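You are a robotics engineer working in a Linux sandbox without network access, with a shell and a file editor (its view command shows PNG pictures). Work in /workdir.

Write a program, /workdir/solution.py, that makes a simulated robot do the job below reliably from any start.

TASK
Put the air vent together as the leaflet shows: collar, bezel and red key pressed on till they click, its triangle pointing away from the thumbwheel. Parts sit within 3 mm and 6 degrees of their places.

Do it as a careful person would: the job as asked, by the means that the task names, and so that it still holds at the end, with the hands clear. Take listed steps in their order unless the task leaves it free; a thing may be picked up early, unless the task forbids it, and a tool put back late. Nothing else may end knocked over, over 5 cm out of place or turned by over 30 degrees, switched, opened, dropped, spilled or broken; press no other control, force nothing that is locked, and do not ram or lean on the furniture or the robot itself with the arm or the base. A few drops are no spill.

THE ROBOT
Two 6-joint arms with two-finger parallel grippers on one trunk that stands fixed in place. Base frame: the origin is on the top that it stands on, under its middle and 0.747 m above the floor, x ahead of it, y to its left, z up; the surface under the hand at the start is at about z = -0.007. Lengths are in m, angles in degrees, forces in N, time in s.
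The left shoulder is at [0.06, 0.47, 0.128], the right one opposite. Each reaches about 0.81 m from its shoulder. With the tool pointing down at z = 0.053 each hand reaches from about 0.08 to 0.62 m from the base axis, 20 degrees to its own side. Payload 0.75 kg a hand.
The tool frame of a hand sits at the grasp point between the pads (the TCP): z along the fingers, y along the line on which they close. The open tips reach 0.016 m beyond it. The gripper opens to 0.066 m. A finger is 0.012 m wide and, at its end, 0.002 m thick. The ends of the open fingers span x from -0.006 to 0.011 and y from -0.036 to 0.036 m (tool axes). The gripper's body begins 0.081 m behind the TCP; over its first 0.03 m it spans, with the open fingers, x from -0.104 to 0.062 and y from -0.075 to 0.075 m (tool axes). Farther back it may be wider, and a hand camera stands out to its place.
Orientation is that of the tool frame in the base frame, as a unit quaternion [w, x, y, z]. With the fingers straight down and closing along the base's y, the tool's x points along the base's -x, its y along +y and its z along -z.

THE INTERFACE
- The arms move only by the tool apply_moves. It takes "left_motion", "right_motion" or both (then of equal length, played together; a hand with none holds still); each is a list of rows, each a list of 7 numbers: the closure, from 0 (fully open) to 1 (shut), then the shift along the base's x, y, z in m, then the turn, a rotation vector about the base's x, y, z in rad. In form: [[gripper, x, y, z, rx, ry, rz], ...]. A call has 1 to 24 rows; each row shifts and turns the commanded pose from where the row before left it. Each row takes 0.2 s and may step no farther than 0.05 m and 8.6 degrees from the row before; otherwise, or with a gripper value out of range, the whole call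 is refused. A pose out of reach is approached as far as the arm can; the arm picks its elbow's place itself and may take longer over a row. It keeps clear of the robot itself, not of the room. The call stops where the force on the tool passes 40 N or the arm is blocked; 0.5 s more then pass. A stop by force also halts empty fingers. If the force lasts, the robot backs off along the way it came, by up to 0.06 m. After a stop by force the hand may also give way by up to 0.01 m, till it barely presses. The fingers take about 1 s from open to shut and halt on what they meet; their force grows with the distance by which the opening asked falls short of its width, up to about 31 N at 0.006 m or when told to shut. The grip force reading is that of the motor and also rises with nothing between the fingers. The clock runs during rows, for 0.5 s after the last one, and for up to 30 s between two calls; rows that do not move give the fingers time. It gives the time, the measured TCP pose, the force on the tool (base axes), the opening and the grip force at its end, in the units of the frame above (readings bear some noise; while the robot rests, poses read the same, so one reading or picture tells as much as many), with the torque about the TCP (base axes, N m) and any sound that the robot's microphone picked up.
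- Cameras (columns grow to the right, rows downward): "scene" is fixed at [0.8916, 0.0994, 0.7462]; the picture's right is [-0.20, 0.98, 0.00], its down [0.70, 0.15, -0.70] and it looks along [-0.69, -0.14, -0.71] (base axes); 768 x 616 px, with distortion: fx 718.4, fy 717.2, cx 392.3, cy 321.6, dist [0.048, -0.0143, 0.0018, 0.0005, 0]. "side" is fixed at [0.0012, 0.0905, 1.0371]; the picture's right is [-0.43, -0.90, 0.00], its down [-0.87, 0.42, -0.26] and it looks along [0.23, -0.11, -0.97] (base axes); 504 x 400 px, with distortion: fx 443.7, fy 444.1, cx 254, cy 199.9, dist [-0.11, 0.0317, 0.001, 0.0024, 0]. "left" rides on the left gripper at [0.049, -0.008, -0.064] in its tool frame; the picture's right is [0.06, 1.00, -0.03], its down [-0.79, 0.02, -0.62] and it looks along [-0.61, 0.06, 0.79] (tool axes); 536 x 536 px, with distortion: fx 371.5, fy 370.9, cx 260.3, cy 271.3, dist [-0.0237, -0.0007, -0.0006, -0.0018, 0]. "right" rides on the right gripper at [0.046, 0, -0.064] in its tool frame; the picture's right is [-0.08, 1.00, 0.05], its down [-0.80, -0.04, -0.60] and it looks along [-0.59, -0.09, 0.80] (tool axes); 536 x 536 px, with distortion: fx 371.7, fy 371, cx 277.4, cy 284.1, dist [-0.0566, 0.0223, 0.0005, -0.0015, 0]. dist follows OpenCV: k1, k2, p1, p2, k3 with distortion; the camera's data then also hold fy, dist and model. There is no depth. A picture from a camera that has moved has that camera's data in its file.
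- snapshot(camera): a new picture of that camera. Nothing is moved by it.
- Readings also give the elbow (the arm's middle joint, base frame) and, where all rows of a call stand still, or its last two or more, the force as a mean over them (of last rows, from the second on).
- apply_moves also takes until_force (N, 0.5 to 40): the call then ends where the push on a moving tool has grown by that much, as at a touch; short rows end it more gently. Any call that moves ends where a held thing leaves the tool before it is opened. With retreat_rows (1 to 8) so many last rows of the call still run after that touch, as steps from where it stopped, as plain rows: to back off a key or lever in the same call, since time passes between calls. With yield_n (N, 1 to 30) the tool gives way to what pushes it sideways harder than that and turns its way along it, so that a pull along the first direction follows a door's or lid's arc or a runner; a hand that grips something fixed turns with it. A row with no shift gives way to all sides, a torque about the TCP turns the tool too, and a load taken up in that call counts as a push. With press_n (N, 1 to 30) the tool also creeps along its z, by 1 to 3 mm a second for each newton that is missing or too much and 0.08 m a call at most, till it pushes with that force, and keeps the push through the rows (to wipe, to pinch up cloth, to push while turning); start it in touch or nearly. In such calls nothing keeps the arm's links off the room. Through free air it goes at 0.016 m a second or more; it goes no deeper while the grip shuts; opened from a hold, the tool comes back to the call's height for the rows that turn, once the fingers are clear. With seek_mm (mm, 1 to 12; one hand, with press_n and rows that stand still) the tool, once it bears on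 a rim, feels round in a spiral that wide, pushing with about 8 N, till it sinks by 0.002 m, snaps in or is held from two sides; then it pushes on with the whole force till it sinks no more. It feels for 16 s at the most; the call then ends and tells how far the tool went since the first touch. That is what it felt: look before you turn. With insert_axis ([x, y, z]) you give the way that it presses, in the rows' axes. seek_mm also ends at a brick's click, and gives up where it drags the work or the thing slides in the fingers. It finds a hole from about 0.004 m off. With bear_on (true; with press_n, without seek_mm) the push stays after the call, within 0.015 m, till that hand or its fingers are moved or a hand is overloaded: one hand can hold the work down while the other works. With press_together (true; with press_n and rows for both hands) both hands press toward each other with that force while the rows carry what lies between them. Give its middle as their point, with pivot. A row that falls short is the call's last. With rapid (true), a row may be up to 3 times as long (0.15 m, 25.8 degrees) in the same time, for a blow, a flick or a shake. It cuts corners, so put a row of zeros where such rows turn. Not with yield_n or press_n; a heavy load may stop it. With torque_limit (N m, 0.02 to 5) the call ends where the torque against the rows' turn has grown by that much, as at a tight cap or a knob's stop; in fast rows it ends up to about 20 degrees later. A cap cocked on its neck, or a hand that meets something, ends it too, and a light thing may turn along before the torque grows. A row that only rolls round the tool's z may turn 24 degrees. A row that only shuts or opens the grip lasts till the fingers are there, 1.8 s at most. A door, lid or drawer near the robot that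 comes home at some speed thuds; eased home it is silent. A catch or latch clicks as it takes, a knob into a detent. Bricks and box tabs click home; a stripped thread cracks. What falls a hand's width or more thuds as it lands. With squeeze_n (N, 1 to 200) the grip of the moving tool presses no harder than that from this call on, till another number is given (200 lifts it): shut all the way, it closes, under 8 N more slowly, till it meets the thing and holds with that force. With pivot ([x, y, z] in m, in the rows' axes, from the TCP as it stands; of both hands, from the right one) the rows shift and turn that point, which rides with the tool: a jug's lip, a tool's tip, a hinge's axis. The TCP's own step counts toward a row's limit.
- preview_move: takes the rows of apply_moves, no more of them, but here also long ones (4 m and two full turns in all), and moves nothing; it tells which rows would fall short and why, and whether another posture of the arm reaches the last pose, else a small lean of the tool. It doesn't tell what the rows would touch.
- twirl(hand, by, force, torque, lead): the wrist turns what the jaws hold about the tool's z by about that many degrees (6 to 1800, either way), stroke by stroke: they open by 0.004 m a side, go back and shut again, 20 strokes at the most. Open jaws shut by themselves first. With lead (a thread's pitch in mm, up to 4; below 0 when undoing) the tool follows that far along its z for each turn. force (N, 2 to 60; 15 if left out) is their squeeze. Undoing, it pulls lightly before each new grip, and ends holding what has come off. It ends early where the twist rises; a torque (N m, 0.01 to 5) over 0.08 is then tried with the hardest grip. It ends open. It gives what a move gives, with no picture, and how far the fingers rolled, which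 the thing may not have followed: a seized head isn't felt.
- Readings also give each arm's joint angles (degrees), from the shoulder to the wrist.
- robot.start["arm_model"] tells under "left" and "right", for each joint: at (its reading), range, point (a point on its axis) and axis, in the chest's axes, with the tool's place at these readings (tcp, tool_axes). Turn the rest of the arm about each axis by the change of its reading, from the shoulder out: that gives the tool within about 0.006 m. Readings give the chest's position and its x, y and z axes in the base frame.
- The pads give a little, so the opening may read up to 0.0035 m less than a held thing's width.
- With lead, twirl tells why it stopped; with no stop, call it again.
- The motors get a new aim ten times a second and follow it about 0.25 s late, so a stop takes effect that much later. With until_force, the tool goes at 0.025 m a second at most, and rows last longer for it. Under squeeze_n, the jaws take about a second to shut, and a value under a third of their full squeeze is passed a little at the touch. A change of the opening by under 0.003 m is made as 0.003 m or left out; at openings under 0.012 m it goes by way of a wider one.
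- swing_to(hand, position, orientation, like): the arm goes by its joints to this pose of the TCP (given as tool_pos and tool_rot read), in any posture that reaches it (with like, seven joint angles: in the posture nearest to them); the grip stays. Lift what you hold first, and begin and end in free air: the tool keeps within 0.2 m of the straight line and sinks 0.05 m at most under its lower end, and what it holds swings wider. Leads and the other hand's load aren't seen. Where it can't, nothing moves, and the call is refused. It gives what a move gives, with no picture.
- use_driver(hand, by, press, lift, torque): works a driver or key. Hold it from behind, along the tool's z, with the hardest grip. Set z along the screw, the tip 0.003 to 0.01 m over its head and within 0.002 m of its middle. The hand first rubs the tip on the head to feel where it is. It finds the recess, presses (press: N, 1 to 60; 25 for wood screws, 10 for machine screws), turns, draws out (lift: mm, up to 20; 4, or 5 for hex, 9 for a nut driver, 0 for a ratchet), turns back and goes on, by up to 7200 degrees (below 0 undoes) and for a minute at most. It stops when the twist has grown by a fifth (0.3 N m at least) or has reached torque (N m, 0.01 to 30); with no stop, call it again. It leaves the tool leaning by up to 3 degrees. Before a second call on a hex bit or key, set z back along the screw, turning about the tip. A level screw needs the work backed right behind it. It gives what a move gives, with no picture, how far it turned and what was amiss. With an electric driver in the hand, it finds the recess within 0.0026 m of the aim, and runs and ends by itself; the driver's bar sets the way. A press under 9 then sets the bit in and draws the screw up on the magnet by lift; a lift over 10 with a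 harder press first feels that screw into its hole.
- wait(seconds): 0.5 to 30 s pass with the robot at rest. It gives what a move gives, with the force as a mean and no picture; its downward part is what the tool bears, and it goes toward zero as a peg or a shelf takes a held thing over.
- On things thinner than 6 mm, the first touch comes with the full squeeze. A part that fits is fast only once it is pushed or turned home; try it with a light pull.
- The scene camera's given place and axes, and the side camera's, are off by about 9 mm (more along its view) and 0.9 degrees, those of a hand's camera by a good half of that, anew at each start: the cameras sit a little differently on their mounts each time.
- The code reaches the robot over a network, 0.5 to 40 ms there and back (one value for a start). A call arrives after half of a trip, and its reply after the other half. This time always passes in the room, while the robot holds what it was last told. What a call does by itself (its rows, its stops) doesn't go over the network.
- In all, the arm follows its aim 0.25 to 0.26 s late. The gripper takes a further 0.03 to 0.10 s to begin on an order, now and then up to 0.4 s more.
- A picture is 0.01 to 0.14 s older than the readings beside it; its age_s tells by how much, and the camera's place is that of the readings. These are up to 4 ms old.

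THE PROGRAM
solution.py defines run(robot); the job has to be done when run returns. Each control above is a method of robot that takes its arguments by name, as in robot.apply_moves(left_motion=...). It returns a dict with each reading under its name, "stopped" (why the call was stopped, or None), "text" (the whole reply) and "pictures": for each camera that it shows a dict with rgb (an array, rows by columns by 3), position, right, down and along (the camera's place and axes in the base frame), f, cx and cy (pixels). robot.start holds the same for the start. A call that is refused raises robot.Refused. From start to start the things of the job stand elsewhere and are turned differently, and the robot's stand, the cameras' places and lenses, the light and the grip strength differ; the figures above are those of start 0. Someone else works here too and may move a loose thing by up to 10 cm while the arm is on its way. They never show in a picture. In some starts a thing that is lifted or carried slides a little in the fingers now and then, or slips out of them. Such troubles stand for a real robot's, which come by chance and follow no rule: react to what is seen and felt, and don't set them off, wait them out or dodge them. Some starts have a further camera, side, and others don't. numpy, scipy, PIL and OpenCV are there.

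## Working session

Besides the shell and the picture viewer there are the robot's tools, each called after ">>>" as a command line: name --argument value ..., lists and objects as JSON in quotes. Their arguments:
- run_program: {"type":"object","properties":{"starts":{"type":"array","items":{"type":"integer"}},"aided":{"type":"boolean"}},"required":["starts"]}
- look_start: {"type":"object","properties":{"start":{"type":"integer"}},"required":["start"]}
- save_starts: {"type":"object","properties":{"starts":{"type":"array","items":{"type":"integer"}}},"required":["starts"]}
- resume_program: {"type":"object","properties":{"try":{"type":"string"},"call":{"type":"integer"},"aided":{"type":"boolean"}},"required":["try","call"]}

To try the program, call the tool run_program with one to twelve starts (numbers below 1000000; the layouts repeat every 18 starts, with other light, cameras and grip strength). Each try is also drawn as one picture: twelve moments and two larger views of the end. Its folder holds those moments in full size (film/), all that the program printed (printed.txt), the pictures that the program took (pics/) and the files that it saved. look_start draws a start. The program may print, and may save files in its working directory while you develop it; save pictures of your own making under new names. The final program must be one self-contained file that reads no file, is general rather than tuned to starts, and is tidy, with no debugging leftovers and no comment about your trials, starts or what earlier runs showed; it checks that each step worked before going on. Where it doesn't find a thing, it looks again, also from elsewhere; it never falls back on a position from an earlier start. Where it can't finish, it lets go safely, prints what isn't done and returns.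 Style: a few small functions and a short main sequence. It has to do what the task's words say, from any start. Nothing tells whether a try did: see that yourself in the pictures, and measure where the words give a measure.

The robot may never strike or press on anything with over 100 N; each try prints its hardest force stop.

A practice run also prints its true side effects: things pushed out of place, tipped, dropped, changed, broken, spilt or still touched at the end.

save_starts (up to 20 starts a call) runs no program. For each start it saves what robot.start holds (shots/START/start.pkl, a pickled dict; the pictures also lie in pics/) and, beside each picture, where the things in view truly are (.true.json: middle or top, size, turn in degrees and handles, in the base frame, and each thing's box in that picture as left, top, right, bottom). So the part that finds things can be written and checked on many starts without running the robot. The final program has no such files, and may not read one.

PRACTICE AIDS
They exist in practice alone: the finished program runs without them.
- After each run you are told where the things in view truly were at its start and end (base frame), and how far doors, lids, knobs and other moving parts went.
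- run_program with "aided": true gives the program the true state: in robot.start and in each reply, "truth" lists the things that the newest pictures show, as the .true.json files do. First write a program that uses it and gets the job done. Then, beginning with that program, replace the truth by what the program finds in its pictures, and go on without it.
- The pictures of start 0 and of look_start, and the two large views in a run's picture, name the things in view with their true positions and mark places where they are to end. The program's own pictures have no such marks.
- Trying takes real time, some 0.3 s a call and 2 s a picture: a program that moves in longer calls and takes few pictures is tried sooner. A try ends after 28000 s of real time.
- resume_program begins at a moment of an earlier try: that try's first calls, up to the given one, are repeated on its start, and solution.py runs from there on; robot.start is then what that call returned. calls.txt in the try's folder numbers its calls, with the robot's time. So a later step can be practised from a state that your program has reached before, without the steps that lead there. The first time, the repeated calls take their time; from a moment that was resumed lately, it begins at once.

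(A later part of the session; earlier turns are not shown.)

```bash
cd /workdir && cat src/k_main.py; ls src/z* dev.py ctl.py; cat dev.py | head -80
```

```text
# ---------------------------------------------------------------- when a step fails

def free_hands(bench):
    """Opens the fingers a little and lifts both hands clear."""
    for arm in bench.arms:
        for part in [t for t in bench.things if t.base is arm]:
            part.put(part.pose)
        with contextlib.suppress(Trouble):
            arm.relax()
            arm.open_to(arm.width + 9)
            arm.rise(20)
    for arm in bench.arms:
        with contextlib.suppress(Trouble):
            bench.park(arm)


def lies_on_vent(bench, part):
    """Looks for a part round about the spot on the vent where it was going, if it got that far."""
    spot = part.tried[-1].spot
    if spot.base is not bench.housing or norm(gap(part.pose, bench.housing.pose)[:2]) > 100:
        return False
    if part.base is not bench.housing:
        part.put(raised(spot.pose, 4), bench.housing)
    for arm in bench.arms:
        observe(bench, arm, part)
    for spread in (doubt(2, 3), doubt(4, 6)):
        found = fit(vent_views(bench), part.shape, part.pose, spread, bench.around(part, part.pose))
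        if found.score > 0.5 and np.mean(bench.room(part, found.pose) == 0) < 0.12:
            part.put(found.pose, bench.housing)
            return True
    return False


def find_again(bench, part):
    """Looks for a part on the vent and all over the table. A vane or slat on neither may have stayed in its stand."""
    rack = part.slot and part.slot.base
    if not (rack and part.base is rack) and (part.tried and lies_on_vent(bench, part) or locate(bench, part)):
        return
    if rack:
        before = rack.pose
        part.put(part.slot.pose, rack)
        if locate(bench, rack):
            rack.put(rack.pose @ pose(yaw=180 * (apart(before, rack.pose)[1] > 90)))
            return
    raise Trouble(f"the {part.kind} was not found")


def stand_up(bench, part):
    moves = (hanging_moves if part.kind in BLADES else rolling_moves)(bench, part)
    carry(bench, part, min(moves, key=lambda move: move.cost))
    if part.kind == "tabbed slat" and part.base:
        pinch(bench, part.slot.pose @ part.tried[0].turn, part.tried[0])


# ---------------------------------------------------------------- the job

def advance(bench, part, seat):
    """Moves a part once, and tells whether it is then home."""
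    if not bench.clicked:
        spot = carry(bench, part, next_move(bench, part, seat))
        if spot.base is bench.housing and not bench.clicked:
            inspect(bench, part, spot)
        if spot is not seat:
            return False
    part.put(seat.pose, seat.base)
    latch(bench, part)
    return True


def install(bench, part, seat):
    bench.sounds.clear()
    for _ in range(8):
        lost = not part.upright
        try:
            if lost:
                stand_up(bench, part)
            elif advance(bench, part, seat):
                return
        except Trouble as trouble:
            print(f"{trouble}; looking again")
            free_hands(bench)
            lost = not bench.clicked
        if lost:
            find_again(bench, part)
    raise Trouble(f"the {part.kind} would not go in")


def unjam(bench, slat):
    """Takes the slats that jam the tabbed one back to their stand. Gives the steps that have to be done again."""
    covered = any(t.kind == "bezel" and t.base is bench.housing for t in bench.things)
    beside = [t for t in bench.things if t.kind == "slat" and apart(t.pose, slat.pose)[0] < 25]
    if covered or not beside or max(len(t.tried) for t in beside) > 5:
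        print("The tabbed slat may still be leaning.")
        return []
    steps = [("slat", Spot(t.place, t.base)) for t in beside]
    for neighbour in beside:
        install(bench, neighbour, neighbour.slot)
    pinch(bench, slat.pose, slat.tried[-1])
    straighten(bench, slat)
    return steps


def seats(bench):
    """The leaflet's steps, with the vanes' seats that are farthest from their stand taken first."""
    steps = [(kind, Spot(stretched(seat, bench.scale), bench.housing)) for kind, seat in STEPS]
    return sorted(steps[:5], key=lambda step: -apart(step[1].pose, bench.loose("vane stand").pose)[0]) + steps[5:]


def run(robot):
    bench, steps = Bench(robot), STEPS
    try:
        take_stock(bench)
        steps, tabbed = seats(bench), bench.loose("tabbed slat")
        while steps:
            kind, seat = steps[0]
            install(bench, bench.loose(kind), seat)
            steps.pop(0)
            if tabbed.base is bench.housing and not straighten(bench, tabbed):
                steps = unjam(bench, tabbed) + steps
    except (Trouble, robot.Refused) as trouble:
        print(f"Stopped: {trouble}. Not done: {', '.join(kind for kind, _ in steps)}.")
    free_hands(bench)
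ctl.py
dev.py
import os
os.environ['OMP_NUM_THREADS']=os.environ['OPENBLAS_NUM_THREADS']='1'
import json, glob, pickle, time, sys
for _f in sorted(glob.glob('/workdir/src/[a-y]_*.py')): exec(compile(open(_f).read(),_f,'exec'))
from mont import mont
_vi=View.__init__
def _init(s,p):
    _vi(s,p); s.rgb=cv2.undistort(np.ascontiguousarray(p['rgb']),np.array([[s.focal[0],0,s.centre[0]],[0,s.focal[1],s.centre[1]],[0,0,1]]),np.array(p.get('dist',np.zeros(5)),float))
View.__init__=_init
np.set_printoptions(precision=2,suppress=True,linewidth=200)
def load(path):
    d=json.load(open(path[:-4]+'.json')); d['rgb']=cv2.imread(path)[:,:,::-1].copy(); return d
def draw(view,items,z=2,gamma=0.7,text='',crop=False):
    im=(255*(view.rgb[:,:,::-1]/255)**gamma).astype(np.uint8)
    im[view.mask==0]=im[view.mask==0]*0.7+[0,40,0]
    im=cv2.resize(im,None,fx=z,fy=z,interpolation=cv2.INTER_CUBIC); allp=[]
    for k,it in enumerate(items):
        p,n,c,_=outline(view,*it,most=3000)
        if len(p)==0: continue
        px=motion(view,it[1],p)[0]; m,cl=nearest_edges(view,px,n,c,1.2); allp.append(px)
        for q,nn,mm,cc in zip(px,n,m,cl):
            q=(q+.5)*z-.5; t=np.array([nn[1],-nn[0]])*1.5
            cv2.line(im,tuple(np.int32((q-t)*16)),tuple(np.int32((q+t)*16)),[(0,255,0),(255,255,0),(0,255,255)][k%3] if abs(mm)<1.5 and cc>0.25 else (0,0,255),1,cv2.LINE_AA,4)
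    if crop and allp:
        a=np.vstack(allp); lo=np.maximum(a.min(0)-15,0)*z; hi=(a.max(0)+15)*z; im=im[int(lo[1]):int(hi[1]),int(lo[0]):int(hi[0])].copy()
    if view.step==2: im=cv2.rotate(im,cv2.ROTATE_180)
    cv2.putText(im,text,(3,16),0,0.55,(0,255,255),1)
    return im
SV=[0,1,2,4,7,9,11,12,13,15,16,17]
NM={'vent housing':'housing','vent collar':'collar','vent bezel':'bezel','hazard key':'key'}
def truth(s,d=None):
    T={}
    for k in (s%18,s%18+18):
        for f in glob.glob(f'/workdir/shots/{k}/pics/*.true.json'):
            for t in json.load(open(f))['things']: T[t['name']]=t
    if d: T.update(d['TRU'])
    sc=T['vent collar']['size'][0]*1000/185.6; tz=T['vent collar']['foot_top_z'][0]*1000
    out={NM.get(n,n):pose((t['centre'][0]*1000,t['centre'][1]*1000,tz+sc*{'vent housing':8,'thumbwheel':17,'tabbed slat':24.8}.get(n,0)),t['yaw']) for n,t in T.items()}
    return out,sc,tz
def sv(s): return pickle.load(open(f'/workdir/data/sv/{s}.pkl','rb'))
def calviews(s):
    d=sv(s); x,S=pickle.load(open('/workdir/data/cal.pkl','rb'))[s]; V=[]
    for p in d['P']:
        v=View(p['pic']); v.tag=p['tag']
        if p['tag']!='fixed':
            k=('left','right').index(p['side']); m=moved(p['mount'],x[12*k+6:][:6]); tl=Chain(d['start'],p['side']).forward(p['joints']+x[12*k:][:6])[0]; v.pose=tl@m; hide_fingers(v,tl,p['width'])
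        V.append(v)
    return (V,*truth(s,d))
def wire(v,shape,z=1,im=None,col=(0,255,0)):
    if im is None: im=cv2.resize((255*(v.rgb[:,:,::-1]/255)**.6).astype(np.uint8),None,fx=z,fy=z,interpolation=cv2.INTER_CUBIC)
    for B,h,_ in shape.boxes:
        c=np.array(list(itertools.product((-1,1),repeat=3))); P=apply(inv(v.pose)@B,c*h); p=(v.project(P)+.5)*z-.5
        for i in range(8):
            for j in range(i):
                if np.abs(c[i]-c[j]).sum()==2 and min(P[i,2],P[j,2])>20: cv2.line(im,tuple(np.int32(p[i]*16)),tuple(np.int32(p[j]*16)),col,1,cv2.LINE_AA,4)
    return imls: cannot access 'src/z*': No such file or directory
```

```bash
cd /workdir && cat src/b_model.py src/c_vision.py
```

```text
# ---------------------------------------------------------------- shapes

# Rough (red, blue) values of a material's top faces and of its side faces.
PAINTS = {"table": ((60, 120), (60, 120)), "wood": ((200, 125), (120, 60)), "black": ((48, 55), (9, 9)),
          "grey": ((125, 140), (48, 55)), "chrome": ((180, 190), (70, 85)), "white": ((235, 235), (140, 135)),
          "shaded": ((165, 160), (140, 135)), "red": ((220, 45), (150, 20))}
SHADES = np.log(np.array(list(PAINTS.values()), float) + 15)


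class Shape:
    """A union of boxes, each with a pose, half sizes and a paint."""

    def __init__(self, boxes=()):
        self.boxes = list(boxes)
        self.poses = np.array([b[0] for b in self.boxes], np.float32).reshape(-1, 4, 4)
        self.halves = np.array([b[1] for b in self.boxes], np.float32).reshape(-1, 3)
        self.paints = np.array([list(PAINTS).index(b[2]) for b in self.boxes], int)
        self._edges = None

    def __add__(self, other):
        return Shape(self.boxes + other.boxes)

    def at(self, T):
        return Shape((T @ B, half, paint) for B, half, paint in self.boxes)

    def scaled(self, by):
        return Shape((stretched(B, by), half * by, paint) for B, half, paint in self.boxes)

    def local(self, points):
        """The points in every box's own axes: boxes by points by 3."""
        return (np.float32(points)[None] - self.poses[:, None, :3, 3]) @ self.poses[:, :3, :3]

    def distance(self, points):
        return norm(np.maximum(np.abs(self.local(points)) - self.halves[:, None], 0), axis=2).min(0)

    def paint_at(self, points):
        inside = (np.abs(self.local(points)) < self.halves[:, None]).all(2)
        return np.where(inside.any(0), self.paints[inside.argmax(0)], 0)

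    def edges(self):
        """Points on the creases and paint borders, their directions, and weights that are low where shadows lie."""
        if self._edges is None:
            spacing = np.clip(self.halves.max() / 15, 1.5, 3.5)
            found = []
            for B, half, _ in self.boxes:
                for k, a, b in itertools.product(range(3), (-1, 1), (-1, 1)):
                    (along, u, v), size = np.roll(B[:3, :3].T, -k, 0), np.roll(half, -k)
                    n = int(round(2 * size[0] / spacing))
                    middle = B[:3, 3] + a * size[1] * u + b * size[2] * v
                    found += [(middle + size[0] * ((2 * i + 1) / n - 1) * along, along, u, v) for i in range(n)]
            points, along, u, v = np.array(found).transpose(1, 0, 2)
            around = np.sort([self.paint_at(points + a * u + b * v) for a in (-.3, .3) for b in (-.3, .3)], axis=0)
            solid = (around > 0).sum(0)
            keep = (solid % 2 == 1) | ((solid == 2) & (around[2] != around[3]))
            shaded = (solid == 3) | (points[:, 2] < points[:, 2].min() + 0.1)
            self._edges = points[keep], along[keep], np.where(shaded, 0.25, 1)[keep]
        return self._edges

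    def cast(self, eye, rays, up, shrink=0.0):
        """How far along each ray it meets the shape, and the shade there (the table's where it misses)."""
        start = self.local([eye])
        slope = 1 / (np.float32(rays)[None] @ self.poses[:, :3, :3] + np.float32(1e-9))
        middle, reach = -start * slope, np.abs(slope) * (self.halves[:, None] - shrink)
        near, far = middle - reach, middle + reach
        enter = np.maximum(np.maximum(near[..., 0], near[..., 1]), near[..., 2])
        enter[(enter > np.minimum(np.minimum(far[..., 0], far[..., 1]), far[..., 2])) | (enter < 0)] = np.inf
        hit, each = enter.argmin(0), np.arange(len(rays))
        upright = np.abs(self.poses[hit, :3, near[hit, each].argmax(1)] @ up) < 0.5
        return enter[hit, each], SHADES[np.where(enter[hit, each] < np.inf, self.paints[hit], 0), upright.astype(int)]


def box(xs, ys, zs, paint):
    """A box from three ranges; a single number stands for minus to plus that much."""
    spans = np.array([(-s, s) if np.isscalar(s) else sorted(s) for s in (xs, ys, zs)], float)
    return Shape([(pose(spans.mean(1)), (spans[:, 1] - spans[:, 0]) / 2, paint)])


def union(shapes):
    return Shape(b for shape in shapes for b in shape.boxes)


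def twice(shape):
    return shape + shape.at(pose(yaw=180))


def frame(outer, inner, zs, paint):
    return twice(box(outer[0], (inner[1], outer[1]), zs, paint) + box((inner[0], outer[0]), inner[1], zs, paint))


def comb(half, ys, zs, notches, paint):
    """A wall along x with notches in its top."""
    ends = [-half] + [x + side * 3.4 for x in notches for side in (-1, 1)] + [half]
    teeth = [box(ends[i:i + 2], ys, (zs[1] - 6, zs[1]), paint) for i in range(0, len(ends), 2)]
    return union(teeth) + box(half, ys, (zs[0], zs[1] - 6), paint)


def drum(half, radius, sides, paint):
    """A cylinder along x."""
    plank = box(half, radius * np.tan(np.pi / sides), radius, paint)
    return union(plank.at(pose(roll=360 * i / sides)) for i in range(sides // 2))

# ---------------------------------------------------------------- fitting shapes to pictures

TO_FEATURES = np.array([[0.5, 0.7], [0.5, -0.7]], np.float32)  # log (red, blue) to brightness and warmth


class View:
    """A picture freed of distortion, with its camera's pose and a mask of the pixels that can be used."""

    def __init__(self, picture):
        self.focal = np.array([picture["f"], picture.get("fy", picture["f"])])
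        self.centre = np.array([picture["cx"], picture["cy"]])
        K = np.array([[self.focal[0], 0, self.centre[0]], [0, self.focal[1], self.centre[1]], [0, 0, 1]])
        lens, rgb = np.array(picture.get("dist", np.zeros(5)), float), np.ascontiguousarray(picture["rgb"], np.uint8)
        filled = cv2.undistort(np.full(rgb.shape[:2], 255, np.uint8), K, lens) // 255
        self.mask = cv2.erode(filled, np.ones((7, 7)), borderValue=0)
        self.pose = pose(1000 * np.array(picture["position"]))
        axes = np.column_stack([picture[k] for k in ("right", "down", "along")])
        self.pose[:3, :3] = Rotation.from_matrix(axes).as_matrix()
        self.red_blue = cv2.GaussianBlur(np.float32(cv2.undistort(rgb, K, lens)[..., ::2]), (0, 0), 0.7)
        self.step = 2 if self.pose[2, 3] < 500 else 1
        self._slopes, self._maps = None, {}

    def project(self, points):
        """Pixels of points given in the camera's frame."""
        return points[..., :2] / np.maximum(points[..., 2:], 1) * self.focal + self.centre

    def on_level(self, pixel, height):
        ray = self.pose[:3, :3] @ np.r_[(pixel - self.centre) / self.focal, 1]
        return self.pose[:3, 3] + ray * (height - self.pose[2, 3]) / min(ray[2], -1e-3)

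    def usable(self, pixels):
        return read(self.mask, pixels[None], cv2.INTER_NEAREST)[0] > 0

    def edge_map(self, way, hue):
        """From 0 to 100, where an edge faces in one of 16 directions with one of 4 kinds of contrast."""
        if self._slopes is None:
            features = np.log(self.red_blue + 15) @ TO_FEATURES
            features = cv2.GaussianBlur(features, (0, 0), 0.5 * self.step)[::self.step, ::self.step]
            mask = self.mask[::self.step, ::self.step, None]
            self._slopes = [cv2.Sobel(features, -1, 1 - k, k) / 8 * mask for k in (0, 1)]
        if (way, hue) not in self._maps:
            gx, gy = (s @ np.float32([np.cos(hue * np.pi / 4), np.sin(hue * np.pi / 4)]) for s in self._slopes)
            c, s = np.float32([np.cos(way * np.pi / 8), np.sin(way * np.pi / 8)])
            strength = np.uint8(np.clip((c * gx + s * gy - 1.5 * np.abs(c * gy - s * gx) - 0.01) / 0.06, 0, 1) * 50.5)
            self._maps[way, hue] = cv2.dilate(strength, np.ones((3, 3))) + strength
        return self._maps[way, hue]


def read(image, pixels, how=cv2.INTER_LINEAR):
    return cv2.remap(image, np.float32(pixels[..., 0]), np.float32(pixels[..., 1]), how)


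def outline(view, shape, T, others=None, most=900, whole=False):
    """The shape's edge points that should show when it stands at T, with normals, contrasts and weights."""
    to_camera = inv(view.pose) @ T
    points, along, weights = shape.edges()
    pixels = view.project(apply(to_camera, points))
    keep = np.random.default_rng(0).permutation(np.flatnonzero(view.usable(pixels) | whole))[:2 * most]
    points, pixels, weights = points[keep], pixels[keep], weights[keep]
    run = view.project(apply(to_camera, points + along[keep])) - pixels
    normals = unit(run)[:, ::-1] * [1, -1]
    scene = shape + others.at(inv(T)) if others else shape
    eye, depth = inv(to_camera)[:3, 3], apply(to_camera, points)[:, 2:]
    aside = np.c_[normals / view.focal * depth, 0 * depth] @ to_camera[:3, :3] * 1.2
    contrast = sum(side * scene.cast(eye, points + side * aside - eye, T[2, :3])[1] for side in (1, -1)) @ TO_FEATURES
    keep = (scene.cast(eye, points - eye, T[2, :3], 0.1)[0] > 1) & (norm(contrast, axis=1) > 0.25)
    keep &= norm(run, axis=1) * depth[:, 0] / view.focal[0] > 0.35
    return points[keep], normals[keep], unit(contrast[keep]), weights[keep]


def motion(view, T, points):
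    """Pixels of a shape's points, and how they move with a shift and a turn of the shape: points by 2 by 6."""
    arms = points @ T[:3, :3].T
    p = apply(inv(view.pose), arms + T[:3, 3])
    by_shift = (np.eye(2, 3) - (p[:, :2] / p[:, 2:])[..., None] * [0, 0, 1]) * (view.focal / p[:, 2:])[..., None]
    by_shift = by_shift @ view.pose[:3, :3].T
    return view.project(p), np.concatenate([by_shift, np.cross(arms[:, None], by_shift)], axis=2)


def nearest_edges(view, pixels, normals, contrasts, width):
    """For each expected edge, the offset along its normal of the likeliest real one, and its clearness (0 to 1)."""
    offsets = np.arange(-int(2 * width) - 3, int(2 * width) + 4)
    line, side = pixels[:, None] + offsets[:, None] * normals[:, None], normals[:, None, ::-1] * [1.5, -1.5]
    profile = sum(read(view.red_blue, line + k * side) for k in (-1, 0, 1)) / 3
    slope = np.gradient(profile, axis=1) / (profile.mean(1, keepdims=True) + 15)
    slope = (slope @ TO_FEATURES * contrasts[:, None]).sum(2)
    left, mid, right = slope[:, :-2], slope[:, 1:-1], slope[:, 2:]
    peaks = (mid >= left) & (mid > right) & (mid > 0.012) & (read(view.mask, line[:, 1:-1], cv2.INTER_NEAREST) > 0)
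    clear = peaks * mid / (np.abs(mid) + 0.03)
    where = offsets[1:-1] + np.clip((right - left) / (4 * mid - 2 * left - 2 * right + 1e-9), -.5, .5)
    best = np.arange(len(pixels)), (clear * np.exp(-0.5 * (where / width) ** 2)).argmax(1)
    return where[best], clear[best]


def shift_scores(view, pixels, normals, contrasts, reach):
    """How well the edges match for each shift of up to reach (columns, rows) cells of the edge maps."""
    hues = np.round(np.arctan2(contrasts[:, 1], contrasts[:, 0]) * 4 / np.pi).astype(int) % 8
    ways = (np.round(np.arctan2(normals[:, 1], normals[:, 0]) * 8 / np.pi).astype(int) + 8 * (hues // 4)) % 16
    total = np.zeros((2 * reach[1] + 1, 2 * reach[0] + 1), np.uint16)
    corners = (np.round(pixels / view.step).astype(int) - reach).tolist()
    for (x, y), way, hue in zip(corners, ways.tolist(), (hues % 4).tolist()):
        patch = view.edge_map(way, hue)[max(y, 0):max(y + len(total), 0), max(x, 0):max(x + len(total[0]), 0)]
        top, left = max(-y, 0), max(-x, 0)
        total[top:top + patch.shape[0], left:left + patch.shape[1]] += patch
    return total / (100 * max(len(pixels), 1))


def doubt(shift, turn, axes=np.eye(4), lever=(0, 0, 0)):
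    """The covariance of a pose from its likely errors along and about these axes (mm, degrees)."""
    root = np.kron(np.eye(2), axes[:3, :3]) * np.r_[np.ones(3) * shift, np.radians(np.ones(3) * turn)]
    root[:3] += np.cross(root[3:].T, lever).T
    return root @ root.T


def rough_fits(view, shape, guess, spread, others, count):
    """The poses within the spread at which the shape's edges match best."""
    points, normals, contrasts, _ = outline(view, shape, guess, others, 250)
    if len(points) < 12:
        return []
    pixels, J = motion(view, guess, points)
    root = np.linalg.cholesky(spread)
    _, sizes, modes = np.linalg.svd(((J - J.mean(0)) @ root).reshape(-1, 6) / len(points) ** .5, full_matrices=False)
    cell = max(1.5 * view.step, np.prod(sizes[:3] + 1) ** (1 / 3) / 1.5)
    grid = np.array(list(itertools.product(*[np.arange(-int(3 * s / cell), int(3 * s / cell) + 1) * cell / s
                                             for s in sizes])))
    reach = np.minimum(3 * norm(J.mean(0) @ root, axis=1) / view.step + 1, 70).astype(int)
    tries = []
    for amounts in grid[np.argsort(norm(grid, axis=1))[:min((norm(grid, axis=1) < 3).sum(), 300)]]:
        bent = motion(view, moved(guess, root @ modes.T @ amounts), points)[0]
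        bent += pixels.mean(0) - bent.mean(0)
        _, score, _, peak = cv2.minMaxLoc(shift_scores(view, bent, normals, contrasts, reach))
        tries.append((score, bent + (peak - reach) * view.step))
    poses = []
    for _, wanted in sorted(tries, key=lambda t: -t[0])[:count]:
        T = guess
        for _ in range(3):
            pixels, J = motion(view, T, points)
            J, miss = J.reshape(-1, 6) / 8, (wanted - pixels).ravel() / 8
            T = moved(T, np.linalg.solve(J.T @ J + inv(spread), J.T @ miss + inv(spread) @ gap(T, guess)))
        poses.append(T)
    return poses


Fit = collections.namedtuple("Fit", "pose score count")  # score: the share of the edge points that were found


def polish(views, shape, T, guess, spread, others=None):
    """Draws the shape's edges onto those of the pictures."""
    prior = inv(spread)
    for widths in ((3, 3, 2, 2), (1.5, 1.5, 1.2, 1.2)):
        outlines = [(view, *outline(view, shape, T, others)) for view in views]
        outlines = [o for o in outlines if len(o[1]) > 10]
        if not outlines:
            return Fit(guess, 0.0, 0)
        for width in widths:
            A, b, found, count = prior.copy(), prior @ gap(T, guess), 0, 0
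            for view, points, normals, contrasts, weights in outlines:
                pixels, J = motion(view, T, points)
                miss, clear = nearest_edges(view, pixels, normals, contrasts, width)
                J = (J * normals[..., None]).sum(1)
                weighted = J.T * weights * clear / (1 + (miss / width) ** 2) ** 2 / 3
                A, b, count = A + weighted @ J, b + weighted @ miss, count + weights.sum()
                found += weights @ (np.minimum(2 * clear, 1) * np.exp(-0.5 * (miss / (0.4 + 0.5 * view.step)) ** 2))
            T = moved(T, np.linalg.solve(A, b))
    return Fit(T, found / count, count)


def fit(views, shape, guess, spread, others=None, count=2):
    """Finds a shape near a guess. Others is what else stands in the pictures, in the base frame."""
    starts = [guess] + [T for view in views for T in rough_fits(view, shape, guess, spread, others, count)]
    fits = [polish(views, shape, T, guess, spread, others) for T in starts]
    surprises = [gap(guess, f.pose) @ inv(spread) @ gap(guess, f.pose) for f in fits]
    return fits[np.argmax([f.score * f.count ** 0.5 / (100 + surprise) for f, surprise in zip(fits, surprises)])]


def sweep(view, shape, height, yaws, cell=130):
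    """Tries a shape all over a picture, standing at this height. Gives the likeliest poses with rough scores."""
    found, reach = [], np.full(2, cell // 2 // view.step + 1)
    for pixel in itertools.product(*(np.arange(cell / 2, n - 20, cell) for n in view.mask.shape[::-1])):
        spot = view.on_level(pixel, height)
        if not (-100 < spot[0] < 750 and abs(spot[1]) < 650):
            continue
        for yaw in yaws:
            points, normals, contrasts, _ = outline(view, shape, pose(spot, yaw), most=120, whole=True)
            pixels = view.project(apply(inv(view.pose) @ pose(spot, yaw), points))
            _, score, _, peak = cv2.minMaxLoc(shift_scores(view, pixels, normals, contrasts, reach))
            found.append((score, view, pose(view.on_level(pixel + (peak - reach) * view.step, height), yaw)))
    return sorted(found, key=lambda f: -f[0])[:4]
```

```bash
cd /workdir && ls -lt *.py ex | head -60; echo; cat t_seq.py; echo ------; cat res.py; echo -----; cat t_sw3.py; echo ----; cat t_all.py
```

```text
-rw-r--r-- 1 agent agent 71405 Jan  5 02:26 solution.py
-rw-r--r-- 1 agent agent   847 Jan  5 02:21 t_sw3.py
-rw-r--r-- 1 agent agent  1308 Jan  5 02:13 t_sw2.py
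-rw-r--r-- 1 agent agent   846 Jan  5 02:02 t_sw.py
-rw-r--r-- 1 agent agent  1210 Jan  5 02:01 t_piv.py
-rw-r--r-- 1 agent agent   505 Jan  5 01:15 endh.py
-rw-r--r-- 1 agent agent  1131 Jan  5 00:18 t_hook.py
-rw-r--r-- 1 agent agent   769 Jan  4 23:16 t_k2.py
-rw-r--r-- 1 agent agent   977 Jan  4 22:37 t_k.py
-rw-r--r-- 1 agent agent   853 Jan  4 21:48 t_bz.py
-rw-r--r-- 1 agent agent  1910 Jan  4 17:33 t_sel.py
-rw-r--r-- 1 agent agent   422 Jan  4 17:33 t_sel2.py
-rw-r--r-- 1 agent agent  1133 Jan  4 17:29 t_slide.py
-rw-r--r-- 1 agent agent  1459 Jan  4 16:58 t_bare.py
-rw-r--r-- 1 agent agent  3313 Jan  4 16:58 dev.py
-rw-r--r-- 1 agent agent  1097 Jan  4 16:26 res.py
-rw-r--r-- 1 agent agent  1513 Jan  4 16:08 t_own.py
-rw-r--r-- 1 agent agent  1126 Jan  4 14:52 endv.py
-rw-r--r-- 1 agent agent   727 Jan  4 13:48 t_sight.py
-rw-r--r-- 1 agent agent  2245 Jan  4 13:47 t_pv.py
-rw-r--r-- 1 agent agent  1382 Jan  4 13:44 pl.py
-rw-r--r-- 1 agent agent  1195 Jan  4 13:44 ky.py
-rw-r--r-- 1 agent agent   617 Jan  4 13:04 t_all.py
-rw-r--r-- 1 agent agent  2276 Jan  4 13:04 t_loc.py
-rw-r--r-- 1 agent agent   581 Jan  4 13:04 t3.py
-rw-r--r-- 1 agent agent  1075 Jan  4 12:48 t_empty.py
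-rw-r--r-- 1 agent agent  1339 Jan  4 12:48 t_err.py
-rw-r--r-- 1 agent agent   926 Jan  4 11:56 t_pri2.py
-rw-r--r-- 1 agent agent   869 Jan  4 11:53 t_pri.py
-rw-r--r-- 1 agent agent  1097 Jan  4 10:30 t_seq.py
-rw-r--r-- 1 agent agent   262 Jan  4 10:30 ed.py
-rw-r--r-- 1 agent agent  1433 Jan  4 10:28 sl2.py
-rw-r--r-- 1 agent agent   754 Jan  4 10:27 bias.py
-rw-r--r-- 1 agent agent   329 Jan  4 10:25 tr.py
-rw-r--r-- 1 agent agent   601 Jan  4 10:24 gs.py
-rw-r--r-- 1 agent agent   714 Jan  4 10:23 kp.py
-rw-r--r-- 1 agent agent   972 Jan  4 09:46 t_leaf2.py
-rw-r--r-- 1 agent agent   550 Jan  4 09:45 ev.py
-rw-r--r-- 1 agent agent   314 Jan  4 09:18 tt.py
-rw-r--r-- 1 agent agent   504 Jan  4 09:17 sl.py
-rw-r--r-- 1 agent agent  1201 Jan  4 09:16 t.py
-rw-r--r-- 1 agent agent   321 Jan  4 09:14 mf.py
-rw-r--r-- 1 agent agent  1396 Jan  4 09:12 hl.py
-rw-r--r-- 1 agent agent   533 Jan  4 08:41 t2.py
-rw-r--r-- 1 agent agent  1657 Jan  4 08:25 sf.py
-rw-r--r-- 1 agent agent   190 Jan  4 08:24 heard.py
-rw-r--r-- 1 agent agent  1194 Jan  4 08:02 t_plan.py
-rw-r--r-- 1 agent agent  2306 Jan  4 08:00 ctl.py
-rw-r--r-- 1 agent agent   741 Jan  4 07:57 lg.py
-rw-r--r-- 1 agent agent  1392 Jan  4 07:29 t_find.py
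-rw-r--r-- 1 agent agent   676 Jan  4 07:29 t_leaf.py
-rw-r--r-- 1 agent agent  1945 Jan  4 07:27 t_cal.py
-rw-r--r-- 1 agent agent   710 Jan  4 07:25 t_h.py
-rw-r--r-- 1 agent agent   392 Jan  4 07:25 t_mount.py
-rw-r--r-- 1 agent agent  2036 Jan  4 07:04 bundle.py
-rw-r--r-- 1 agent agent  1184 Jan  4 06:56 mont.py

ex:
total 68
-rw-r--r-- 1 agent agent 10492 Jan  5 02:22 _res.py

from sf import *
import t_plan, dev
for s in map(int,sys.argv[1:]):
    b,TR=t_plan.world(s); st=b.robot.start; t0=time.time()
    b.housing=[t for t in b.things if t.kind=='housing'][0]
    vs=[View(st['pictures'][n]) for n in ('scene','side') if n in st['pictures']]; dev.fixed_views=lambda b: vs[:1]
    sl=[t for t in b.things if t.kind=='slat'][1]; sl.kind='tabbed slat'
    steps=list(STEPS); rack=inv(b.housing.pose)@TR['vane stand']; steps[:5]=sorted(steps[:5],key=lambda x:-apart(x[1],rack)[0]); out=[]
    for kind,seat in steps:
        p=next(t for t in b.things if t.kind==kind and t.base is not b.housing); seat=Spot(stretched(seat,b.scale),b.housing); o=kind[:3]
        for _ in range(3):
            try: m=next_move(b,p,seat)
            except Trouble: pass
            if not m.arm: o+=' NONE'; break
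            o+=' %s%.1f'%(m.arm.side[0],m.cost); p.put(m.spot.pose,m.spot.base)
            if m.spot is seat: break
            o+='@%d,%d'%tuple(m.spot.pose[:2,3])
        p.put(seat.pose,seat.base); out.append(o)
    print(s,'|'.join(out),round(time.time()-t0),flush=True)
------
# res.py RUN N [steps]: builds a debug solution that goes on from the saved state at call N
from sf import *
import base64,zlib
D=dbg(sys.argv[1]); N=int(sys.argv[2]); assert N in D['states'],sorted(D['states']); K=int(sys.argv[3]) if sys.argv[3:] else 99
open('ex/_res.py','w').write(f'''
import base64,zlib
DBG['n']={N}
def take_stock(bench): load_state(bench,zlib.decompress(base64.b64decode({base64.b64encode(zlib.compress(D['states'][N]))!r})))
_r2=run
def run(robot):
    robot.start['pictures']={{k:dict(v,rgb=np.zeros((20,20,3),np.uint8)) for k,v in { {k:{a:np.array(b).tolist() for a,b in v.items() if a!='rgb'} for k,v in D['start']['pictures'].items()} !r}.items()}}
    robot.start.setdefault('arm_model',{D['start']['arm_model']!r})
    _r2(robot)
Bench.loose=lambda s,kind: min((t for t in s.things if t.kind==kind),key=lambda t:t.base is s.housing)
_seats=seats
def seats(bench): return [s for s in _seats(bench) if not any(t.kind==s[0] and apart(t.pose,s[1].pose)[0]<1 for t in bench.things)][:{K}]
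''')
os.system('./mk.sh ex/dbg.py ex/full.py ex/_res.py '+' '.join(sys.argv[4:]))
-----
from sf import *
for r in sys.argv[1:]:
  D=dbg(r); M={m[0]:m for m in D['moves']}; seen=set()
  for f in D['fits']:
    n=f['views'][0][0]
    if len(f['views'])<2 or n>616: continue
    b=state(r,n,D); H=inv(b.housing.pose); arm=b.arms[1]
    print(r,n,'run %.2f'%f['fit'][1],np.round(to_step(H@f['fit'][0])*[1,1,1,57.3,57.3,57.3]))
    if n in seen or n-1 not in M: continue
    seen.add(n); arm.take_in(M[n-1][3]); V=views_of(r,f); tip=arm.pose@TIP
    for sw in (-20,0,20,40):
        T=tip@pose(pitch=sw)@inv(tip)@f['guess']
        g=fit(V,Shape(f['shape']),T,doubt((4,0.6,4),(3,6,0.8),tip,gap(tip,T)[:3]),Shape(f['others']))
        h=fit(V,Shape(f['shape']),T,doubt((5,0.6,6),(3,8,2),tip,gap(tip,T)[:3]),Shape(f['others']))
        print('    ',sw,*['%.2f %s'%(g.score,np.round(to_step(H@g.pose)*[1,1,1,57.3,57.3,57.3])) for g in (g,h)])
----
import sys; runs=sys.argv[1:]; s_=open('t_loc.py').read()
for r in runs:
    sys.argv=['x',r,'key','1','18']; exec(s_[:s_.index('try:')]); out=[]; P={t:t.place for t in b.things}
    kinds=("leaflet","vane stand", "slat stand", "collar", "bezel", "key", "thumbwheel")
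    for t in b.things:
        if t.kind in kinds: t.place=pose((0,0,-500))
    for kind in kinds:
        t=next(t for t in b.things if t.kind==kind); ok=locate(b,t,V)
        out.append('%s %s%.0fmm %s'%(kind[:4],'' if ok and t.upright else 'BAD ',apart(P[t],t.pose)[0],rivals()))
    print(r[9:],' | '.join(out),round(time.time()-t0),flush=True)
```

```bash
cd /workdir && awk '$2>430 && $2<720' runs/054_start441/calls.txt | awk '{printf "%s:%s:%s ", $1,$2,substr($4,1,3); for(i=5;i<=NF;i++) printf "%s ",$i} END{print ""}'; ls runs/054_start441/pics/*.png | xargs -n1 basename | tr '\n' ' '
```

```text
340:430.6:app 341:431.3:app 342:432.1:app 343:432.8:app 344:433.5:app 345:434.3:app 346:435.0:app 347:435.8:app 348:436.5:app 349:437.2:app 350:438.0:app 351:438.0:sna 352:438.0:sna 353:438.1:sna 354:440.1:app 355:440.8:app 356:441.5:app 357:442.3:app 358:443.0:app 359:443.0:sna 360:443.1:sna 361:443.1:sna 362:449.1:app 363:449.9:swi 364:453.0:app 365:453.8:swi 366:459.2:app 367:460.3:app 368:461.1:app 369:461.8:app 370:467.2:app 371:467.9:app 372:468.7:app 373:469.4:app 374:470.6:app 375:471.7:app 376:472.8:app 377:474.0:app 378:475.1:app 379:476.2:app 380:477.4:app 381:478.3:app 382:479.3:app 383:480.0:app 384:480.7:app 385:481.5:app 386:482.2:app 387:482.3:pre 388:487.9:app 389:489.3:app 390:490.0:swi 391:495.4:app 392:497.0:app 393:497.0:sna 394:499.2:app 395:499.2:sna 396:500.1:app 397:500.8:app 398:501.6:app 399:502.3:app 400:503.0:app 401:503.8:app 402:504.9:app 403:505.6:app 404:506.4:app 405:507.1:app 406:507.9:app 407:512.0:app 408:515.6:app 409:515.6:sna 410:515.7:sna 411:515.7:sna 412:517.0:app 413:517.8:app 414:518.5:app 415:519.2:app 416:520.0:app 417:520.7:app 418:521.5:app 419:522.2:app 420:522.9:app 421:523.7:app 422:524.4:app 423:525.2:app 424:525.9:app 425:526.6:app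 426:527.4:app 427:527.4:sna 428:527.5:sna 429:527.5:sna 430:529.2:app 431:529.9:app 432:530.6:app 433:531.4:app 434:532.1:app 435:532.1:sna 436:532.2:sna 437:532.2:sna 438:533.0:sna 439:533.0:sna 440:533.1:sna 441:533.9:pre 442:534.0:pre 443:534.1:pre 444:537.7:app 445:538.5:swi 446:541.6:app 447:541.7:sna 448:544.3:app 449:544.3:sna 450:545.1:app 451:545.9:app 452:546.6:app 453:547.3:app 454:548.1:app 455:549.0:app 456:549.8:app 457:550.9:app 458:551.6:app 459:552.6:app 460:553.3:app 461:554.0:app 462:558.4:app 463:561.7:app 464:562.4:app 465:563.3:app 466:564.1:app 467:564.8:app 468:565.5:app 469:566.3:app 470:567.0:app 471:569.2:app 472:570.6:app 473:571.5:app 474:572.7:app 475:573.6:app 476:574.4:app 477:575.1:app 478:575.8:app 479:576.6:app 480:577.6:app 481:578.3:app 482:579.0:app 483:580.0:app 484:580.7:app 485:581.6:app 486:582.4:app 487:583.1:app 488:585.9:app 489:586.7:swi 490:591.8:app 491:592.6:swi 492:595.2:app 493:595.2:sna 494:596.6:app 495:596.6:sna 496:598.0:app 497:598.1:sna 498:599.6:app 499:599.7:sna 500:602.2:app 501:602.3:sna 502:603.9:app 503:603.9:sna 504:605.3:app 505:605.3:sna 506:606.7:app 507:606.7:sna 508:614.3:app 509:614.4:sna 510:616.5:app 511:616.6:sna 512:620.2:app 513:620.2:sna 514:622.4:app 515:622.4:sna 516:625.2:app 517:625.2:sna 518:627.2:app 519:627.2:sna 520:629.2:app 521:629.2:sna 522:634.4:app 523:634.4:sna 524:637.6:app 525:638.4:swi 526:640.8:app 527:640.8:sna 528:643.0:app 529:643.0:sna 530:646.6:app 531:646.6:sna 532:648.8:app 533:648.8:sna 534:651.6:app 535:651.6:sna 536:653.6:app 537:653.6:sna 538:655.6:app 539:655.6:sna 540:660.8:app 541:660.8:sna 542:673.5:app 543:674.3:swi 544:674.3:sna 545:674.4:sna 546:679.1:app 547:679.1:sna 548:680.5:app 549:680.5:sna 550:681.9:app 551:681.9:sna 552:683.5:app 553:683.5:sna 554:686.1:app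 555:686.2:sna 556:687.5:app 557:687.6:sna 558:689.0:app 559:689.0:sna 560:690.4:app 561:690.4:sna 562:698.0:pre 563:698.1:pre 564:698.1:pre 565:703.2:app 566:703.2:sna 567:705.8:app 568:705.9:sna 569:706.7:app 570:707.4:app 571:708.1:app 572:708.9:app 573:709.6:app 574:710.4:app 575:711.1:app 576:712.2:app 577:713.0:app 578:713.9:app 579:714.7:app 580:715.4:app 581:716.1:app 582:716.9:app 583:718.0:app 584:718.8:app 585:719.5:app 
000_left.png 000_right.png 000_scene.png 000_side.png 005_left.png 008_left.png 010_left.png 012_left.png 015_right.png 017_right.png 019_right.png 021_right.png 024_left.png 026_left.png 029_left.png 031_left.png 034_left.png 038_left.png 041_left.png 046_right.png 049_right.png 051_right.png 054_right.png 056_right.png 060_right.png 063_right.png 067_right.png 071_scene.png 072_side.png 075_left.png 077_left.png 093_left.png 094_right.png 095_scene.png 112_left.png 113_right.png 114_scene.png 119_left.png 120_right.png 121_scene.png 127_left.png 129_left.png 146_left.png 147_right.png 148_scene.png 162_left.png 163_right.png 164_scene.png 170_left.png 171_right.png 172_scene.png 177_left.png 180_left.png 198_left.png 199_right.png 200_scene.png 215_left.png 216_right.png 217_scene.png 222_left.png 223_right.png 224_scene.png 229_left.png 231_left.png 252_left.png 253_right.png 254_scene.png 268_left.png 269_right.png 270_scene.png 276_left.png 277_right.png 278_scene.png 284_left.png 286_left.png 302_left.png 303_right.png 304_scene.png 318_left.png 319_right.png 320_scene.png 325_left.png 326_right.png 327_scene.png 332_left.png 334_left.png 349_left.png 350_right.png 351_scene.png 378_left.png 379_right.png 380_scene.png 386_left.png 387_right.png 388_scene.png 422_right.png 424_right.png 438_right.png 439_left.png 440_scene.png 456_right.png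 457_left.png 458_scene.png 464_left.png 465_right.png 466_scene.png 467_left.png 468_right.png 469_scene.png 476_right.png 478_right.png 524_left.png 526_left.png 528_left.png 530_left.png 532_right.png 534_right.png 536_right.png 538_right.png 540_left.png 542_left.png 544_left.png 546_left.png 549_left.png 551_left.png 553_left.png 555_left.png 559_right.png 561_right.png 563_right.png 565_right.png 567_right.png 569_right.png 571_right.png 574_right.png 577_scene.png 578_side.png 580_left.png 582_left.png 584_left.png 586_left.png 588_right.png 590_right.png 592_right.png 594_right.png 599_right.png 601_right.png 625_left.png 627_left.png 629_left.png 631_left.png 633_right.png 635_right.png 637_right.png 639_right.png 646_right.png 648_right.png 670_left.png 672_left.png 674_left.png 676_left.png 678_right.png 680_right.png 683_right.png 685_right.png 695_right.png 697_right.png 719_left.png 722_left.png 724_left.png 726_left.png 728_right.png 730_right.png 732_right.png 734_right.png 742_right.png 744_right.png 769_left.png 771_left.png 773_left.png 775_left.png 777_right.png 779_right.png 781_right.png 783_right.png 790_right.png 792_right.png 815_left.png 817_left.png 819_left.png 821_left.png 823_right.png 825_right.png 827_right.png 829_right.png 838_right.png 840_right.png 864_left.png 866_left.png 868_left.png 870_left.png 872_right.png 874_right.png 876_right.png 878_right.png 884_right.png 886_right.png 909_left.png 911_left.png 913_left.png 915_left.png 917_right.png 919_right.png 921_right.png 923_right.png 
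```

```bash
cd /workdir && ls ex; cat ex/dbg.py; echo -----; cat ex/full.py; echo -----; cat sf.py; echo ----; cat lg.py; echo ----; cat mont.py; cat ed.py; cat t_plan.py
```

```text
_res.py
dbg.py
drop.py
drop2.py
e1.py
e2.py
e3.py
full.py
hook.py
hook2.py
prev.py
reach.py
survey.py
swung.py
sync.py


# ---- debugging
import pickle, time, sys
np.set_printoptions(precision=1,suppress=True,linewidth=200)
DBG=dict(fits=[],moves=[],nudges={},states={},n=0,truth={})
class Spy:
    def __init__(s,r): s.r=r; s.start=r.start; s.Refused=r.Refused; DBG['start']=r.start
    def __getattr__(s,name):
        def call(**k):
            o=getattr(s.r,name)(**k); DBG['n']+=1
            t=o.get('truth') or []
            if t: DBG['truth'][DBG['n']]=t['things'] if isinstance(t,dict) else t
            if name=='apply_moves': DBG['moves'].append((DBG['n'],name,k,{a:b for a,b in o.items() if a not in('pictures','truth')}))
            return o
        return call
_pic=Bench.picture
def picture(self,cam):
    v=_pic(self,cam); v.n=DBG['n']; return v
Bench.picture=picture
_nudge=Arm.nudge
def nudge(self,target,push=None):
    T0=self.pose; _nudge(self,target,push); DBG['nudges'][DBG['n']]=(T0,target,self.pose,self.drift.copy())
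Arm.nudge=nudge
_fit=fit
def fit(views,shape,guess,spread,others=None,count=2):
    f=_fit(views,shape,guess,spread,others,count)
    if sys._getframe(1).f_code.co_name!='search':
        DBG['fits'].append(dict(n=DBG['n'],views=[(getattr(v,'n',0),v.pose.copy(),np.packbits(v.mask)) for v in views],shape=shape.boxes,guess=guess,spread=spread,others=others.boxes if others else None,fit=tuple(f),kind=getattr(sys._getframe(1).f_locals.get('thing'),'kind','')))
    return f
fit_=fit
def dump(): 
    import gzip; pickle.dump(DBG,gzip.open('dbg.pkl.gz','wb',1))
def true_near(kind,T):
    t=DBG['truth'][max(DBG['truth'])] if DBG['truth'] else []
    t=[x for x in t if kind.split()[-1] in x['name'] and 'stand' not in x['name']]
    if t:
        x=min(t,key=lambda x:norm(1000*np.array(x['centre'])-T[:3,3])); return x['centre'],x['yaw'],x['tilt']
def save_state(b):
    r=b.robot
    for o in [b]+b.arms: o.robot=None
    idx=lambda t: None if t is None else ('arm',b.arms.index(t)) if t in b.arms else ('thing',b.things.index(t))
    DBG['states'][DBG['n']]=pickle.dumps(dict(arms=[{k:v for k,v in a.__dict__.items() if k not in('robot','chain','sounds')} for a in b.arms],things=[({k:v for k,v in t.__dict__.items() if k not in('base','shape','tried','slot')}|dict(tried=[(m.cost,b.arms.index(m.arm),m.tool,m.width,m.turn,(m.spot.place,idx(m.spot.base))) for m in t.tried],slot=t.slot and (t.slot.place,idx(t.slot.base))),t.shape.boxes,idx(t.base)) for t in b.things],bench={k:v for k,v in b.__dict__.items() if k not in('robot','arms','things','housing','sounds')}))
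    for o in [b]+b.arms: o.robot=r
def load_state(b,blob):
    S=pickle.loads(blob); b.__dict__.update(S['bench']); b.things=[Thing(d['kind'],1) for d,_,_ in S['things']]; b.housing=b.things[0]
    for a,d in zip(b.arms,S['arms']): a.__dict__.update(d)
    for t,(d,boxes,i) in zip(b.things,S['things']): t.__dict__.update(d); t.shape=Shape(boxes); sp=lambda s: s and Spot(s[0],s[1] and b.things[s[1][1]]); t.slot=sp(d.get('slot')); t.tried=[Move(m[0],b.arms[m[1]],*m[2:5],sp(m[5]) if m[5:] else None) for m in d.get('tried',[])]; t.base=i and (b.arms if i[0]=='arm' else b.things)[i[1]]
-----

_tipped=tipped
def tipped(bench,slat):
    save_state(bench); t=_tipped(bench,slat)
    if t: print('TIPPED',DBG['n'])
    return t
_misfit=misfit
def misfit(part,spot):
    m=_misfit(part,spot); who=sys._getframe(1).f_code.co_name
    DBG.setdefault('misfit',[]).append((DBG['n'],who,part.kind,m,to_step(inv(spot.pose)@part.pose)*[1,1,1,57,57,57],DBG['fits'][-1]['fit'][1]))
    LINE.append('%s%.1f'%(who[0],m)); return m
LINE=[]
_install=install
def install(bench,part,seat):
    save_state(bench); n=DBG['n']; LINE.clear()
    try: _install(bench,part,seat)
    finally: print(part.kind,n,*LINE,*bench.sounds)
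_press=press
def press(bench,part):
    save_state(bench); n=DBG['n']
    try: _press(bench,part)
    finally: LINE.append('F%.0f'%max(m[3][s+'_force'][2] for m in DBG['moves'] if m[0]>n for s in ('left','right')))
_carry=carry
def carry(bench,part,move):
    save_state(bench); LINE.append('%s:%.1f'%(move.arm.side[0].upper() if move.arm else '-',move.cost))
    try: return _carry(bench,part,move)
    except Trouble: LINE.append('!%d'%DBG['n']); save_state(bench); raise
_run=run
def run(robot):
    t0=time.time()
    try: _run(Spy(robot))
    finally: dump(); print(DBG['n'],round(time.time()-t0),'s',__import__('resource').getrusage(0).ru_maxrss//1000,'MB')
-----
# usage: sf.py RUN [fit indices]  -> lists fits or draws them to v/f.png
from dev import *
import gzip
def rundir(r): return sorted(glob.glob(f'/workdir/runs/{r}*'))[0] if not os.path.isdir(f'/workdir/runs/{r}') else f'/workdir/runs/{r}'
def dbg(r): return pickle.load(gzip.open(rundir(r)+'/dbg.pkl.gz'))
def picfile(r,n):
    calls=[int(l.split()[0]) for l in open(rundir(r)+'/calls.txt') if 'snapshot' in l]
    fs=sorted(glob.glob(f'{rundir(r)}/pics/*.png'),key=lambda f:int(os.path.basename(f).split('_')[0]))
    return fs[len(fs)-len(calls)+calls.index(n)]
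def views_of(r,f):
    out=[]
    for n,P,m in f['views']:
        v=View(load(picfile(r,n))); v.pose=P; v.mask=np.unpackbits(m)[:v.mask.size].reshape(v.mask.shape); out.append(v)
    return out
if __name__=='__main__':
    r=sys.argv[1]; D=dbg(r)
    if len(sys.argv)==2:
        for i,f in enumerate(D['fits']): print(i,f['n'],[v[0] for v in f['views']],f['kind'],'%.2f %d'%f['fit'][1:],gap(f['guess'],f['fit'][0])*[1,1,1,57,57,57])
    else:
        ims=[]
        for i in map(int,sys.argv[2:]):
            f=D['fits'][i]
            for v in views_of(r,f):
                ims.append(draw(v,[(Shape(f['shape']),f['fit'][0],Shape(f['others']) if f['others'] else None)],z=float(os.environ.get('Z',1.5)),text=f"{i} {f['kind']} {f['fit'][1]:.2f}",crop=bool(os.environ.get('CROP'))))
        mont(ims,'v/f.png',int(os.environ.get('C',2)))
def state(r,n,D=None):
    D=D or dbg(r)
    class R: start=D['start']
    src=open('/workdir/ex/dbg.py').read(); exec(src[src.index('def load_state'):],globals())
    b=Bench(R); load_state(b,D['states'][max(k for k in D['states'] if k<=n)]); return b
----
# lg.py RUN from to [name filter]: move log and truth
from sf import *
r=sys.argv[1]; D=dbg(r); a,b=int(sys.argv[2]),int(sys.argv[3]); M={m[0]:m for m in D['moves']}
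for n in range(a,b+1):
    if n in M:
        _,name,k,o=M[n]
        for s in ('left','right'):
            if s+'_motion' in k:
                rows=np.array(k[s+'_motion']); print(n,s[0],len(rows),np.round(rows[:,1:].sum(0)*[1000,1000,1000,57,57,57],1),np.array(o[s+'_tool_pos'])*1000,o[s+'_force'],round(o[s+'_gripper_width']*1000,1),o.get('heard',''),(o['stopped'] or '')[:60])
    elif n in D['truth'] and len(sys.argv)>4:
        print(n,[(t['name'],t['centre'],t['yaw'],t['tilt'],t['foot_top_z']) for t in D['truth'][n] if any(w in t['name'] for w in sys.argv[4:])])
----
import cv2, numpy as np, sys
def mont(files,out,cols=3,scale=1.0,rot=False,gamma=1.0):
    ims=[cv2.imread(f) if isinstance(f,str) else f for f in files]
    if rot: ims=[cv2.rotate(i,cv2.ROTATE_180) for i in ims]
    if gamma!=1: ims=[(255*(i/255.)**gamma).astype(np.uint8) for i in ims]
    ims=[cv2.resize(i,None,fx=scale,fy=scale,interpolation=cv2.INTER_CUBIC if scale>1 else cv2.INTER_AREA) for i in ims]
    H=max(i.shape[0] for i in ims); W=max(i.shape[1] for i in ims)
    rows=(len(ims)+cols-1)//cols
    M=np.zeros((H*rows,W*cols,3),np.uint8)
    for k,i in enumerate(ims):
        M[k//cols*H:k//cols*H+i.shape[0],k%cols*W:k%cols*W+i.shape[1]]=i
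        if isinstance(files[k],str): cv2.putText(M,files[k].split('/')[-1][:-4],(k%cols*W+3,k//cols*H+14),0,0.5,(0,255,255),1)
    cv2.imwrite(out,M)
if __name__=='__main__':
    import argparse
    a=argparse.ArgumentParser(); a.add_argument('files',nargs='+'); a.add_argument('-o',default='v/m.png'); a.add_argument('-c',type=int,default=3); a.add_argument('-s',type=float,default=1); a.add_argument('-r',action='store_true'); a.add_argument('-g',type=float,default=1)
    a=a.parse_args(); mont(a.files,a.o,a.c,a.s,a.r,a.g)
def edit(p,*pairs):
    s=open(p).read()
    for a,b in pairs:
        assert s.count(a)==1,(p,a,s.count(a)); s=s.replace(a,b)
    open(p,'w').write(s)
def between(p,a,b):
    s=open(p).read(); return s[s.index(a):s.index(b,s.index(a))] if b else s[s.index(a):]
from dev import *
class Rb: pass
def world(s):
    Rb.start=pickle.load(open(f'shots/{s}/start.pkl','rb')); b=Bench(Rb); TR,sc,tz=truth(s,sv(s) if s in SV else None); b.scale,b.table=sc,tz
    for n,T in TR.items():
        if n in SHAPES and 'slat'!=n[-4:]:
            t=Thing(n,1 if n=='leaflet' else sc); t.put(T@pose((0,-95,0)) if n=='leaflet' else T); b.things.append(t)
            b.things+=[Thing(n.split()[0],sc,pose((0,y,24.8)),t) for y in {"vane stand": VANE_RACK, "slat stand": SLAT_RACK}.get(n,())]
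    return b,TR
SEATS=dict(vane=[pose((x,0,32.8),90) for x in VANE_SLOTS],slat=[pose((-17,y,62.8)) for y in SLAT_SLOTS],collar=[pose((0,0,30))],bezel=[pose((0,0,60))],thumbwheel=[pose((73,-14,62.8))],key=[pose((73,22,74))])
if __name__=='__main__':
  for s in SV:
    b,TR=world(s); out=[]; t0=time.time()
    for k,S in SEATS.items():
        o=k[:3]
        for p,T in zip([t for t in b.things if t.kind==k],S):
            g=best_move(b,p,p.pose,[TR['housing']@stretched(T@G,b.scale) for G in GATES[k]]); o+=f" {g.arm.side[0]}{-np.degrees(np.arcsin(-g.tool[2,0])):.0f}:{g.cost:.1f}" if g.arm else ' --'
        out.append(o)
    print(s,' | '.join(out),round(time.time()-t0,1))
```

```bash
cd /workdir && python3 - <<'E'
import cv2,numpy as np
d='runs/054_start441/pics/'
ims=[cv2.resize(cv2.imread(d+n+'.png'),(536,536)) for n in ('476_right','478_right','532_right','534_right','559_right','563_right')]
ims=[(255*(i/255.)**0.7).astype(np.uint8) for i in ims]
cv2.imwrite('v/a.png',np.vstack([np.hstack(ims[:3]),np.hstack(ims[3:])]))
E
```

```text
(no output)
```

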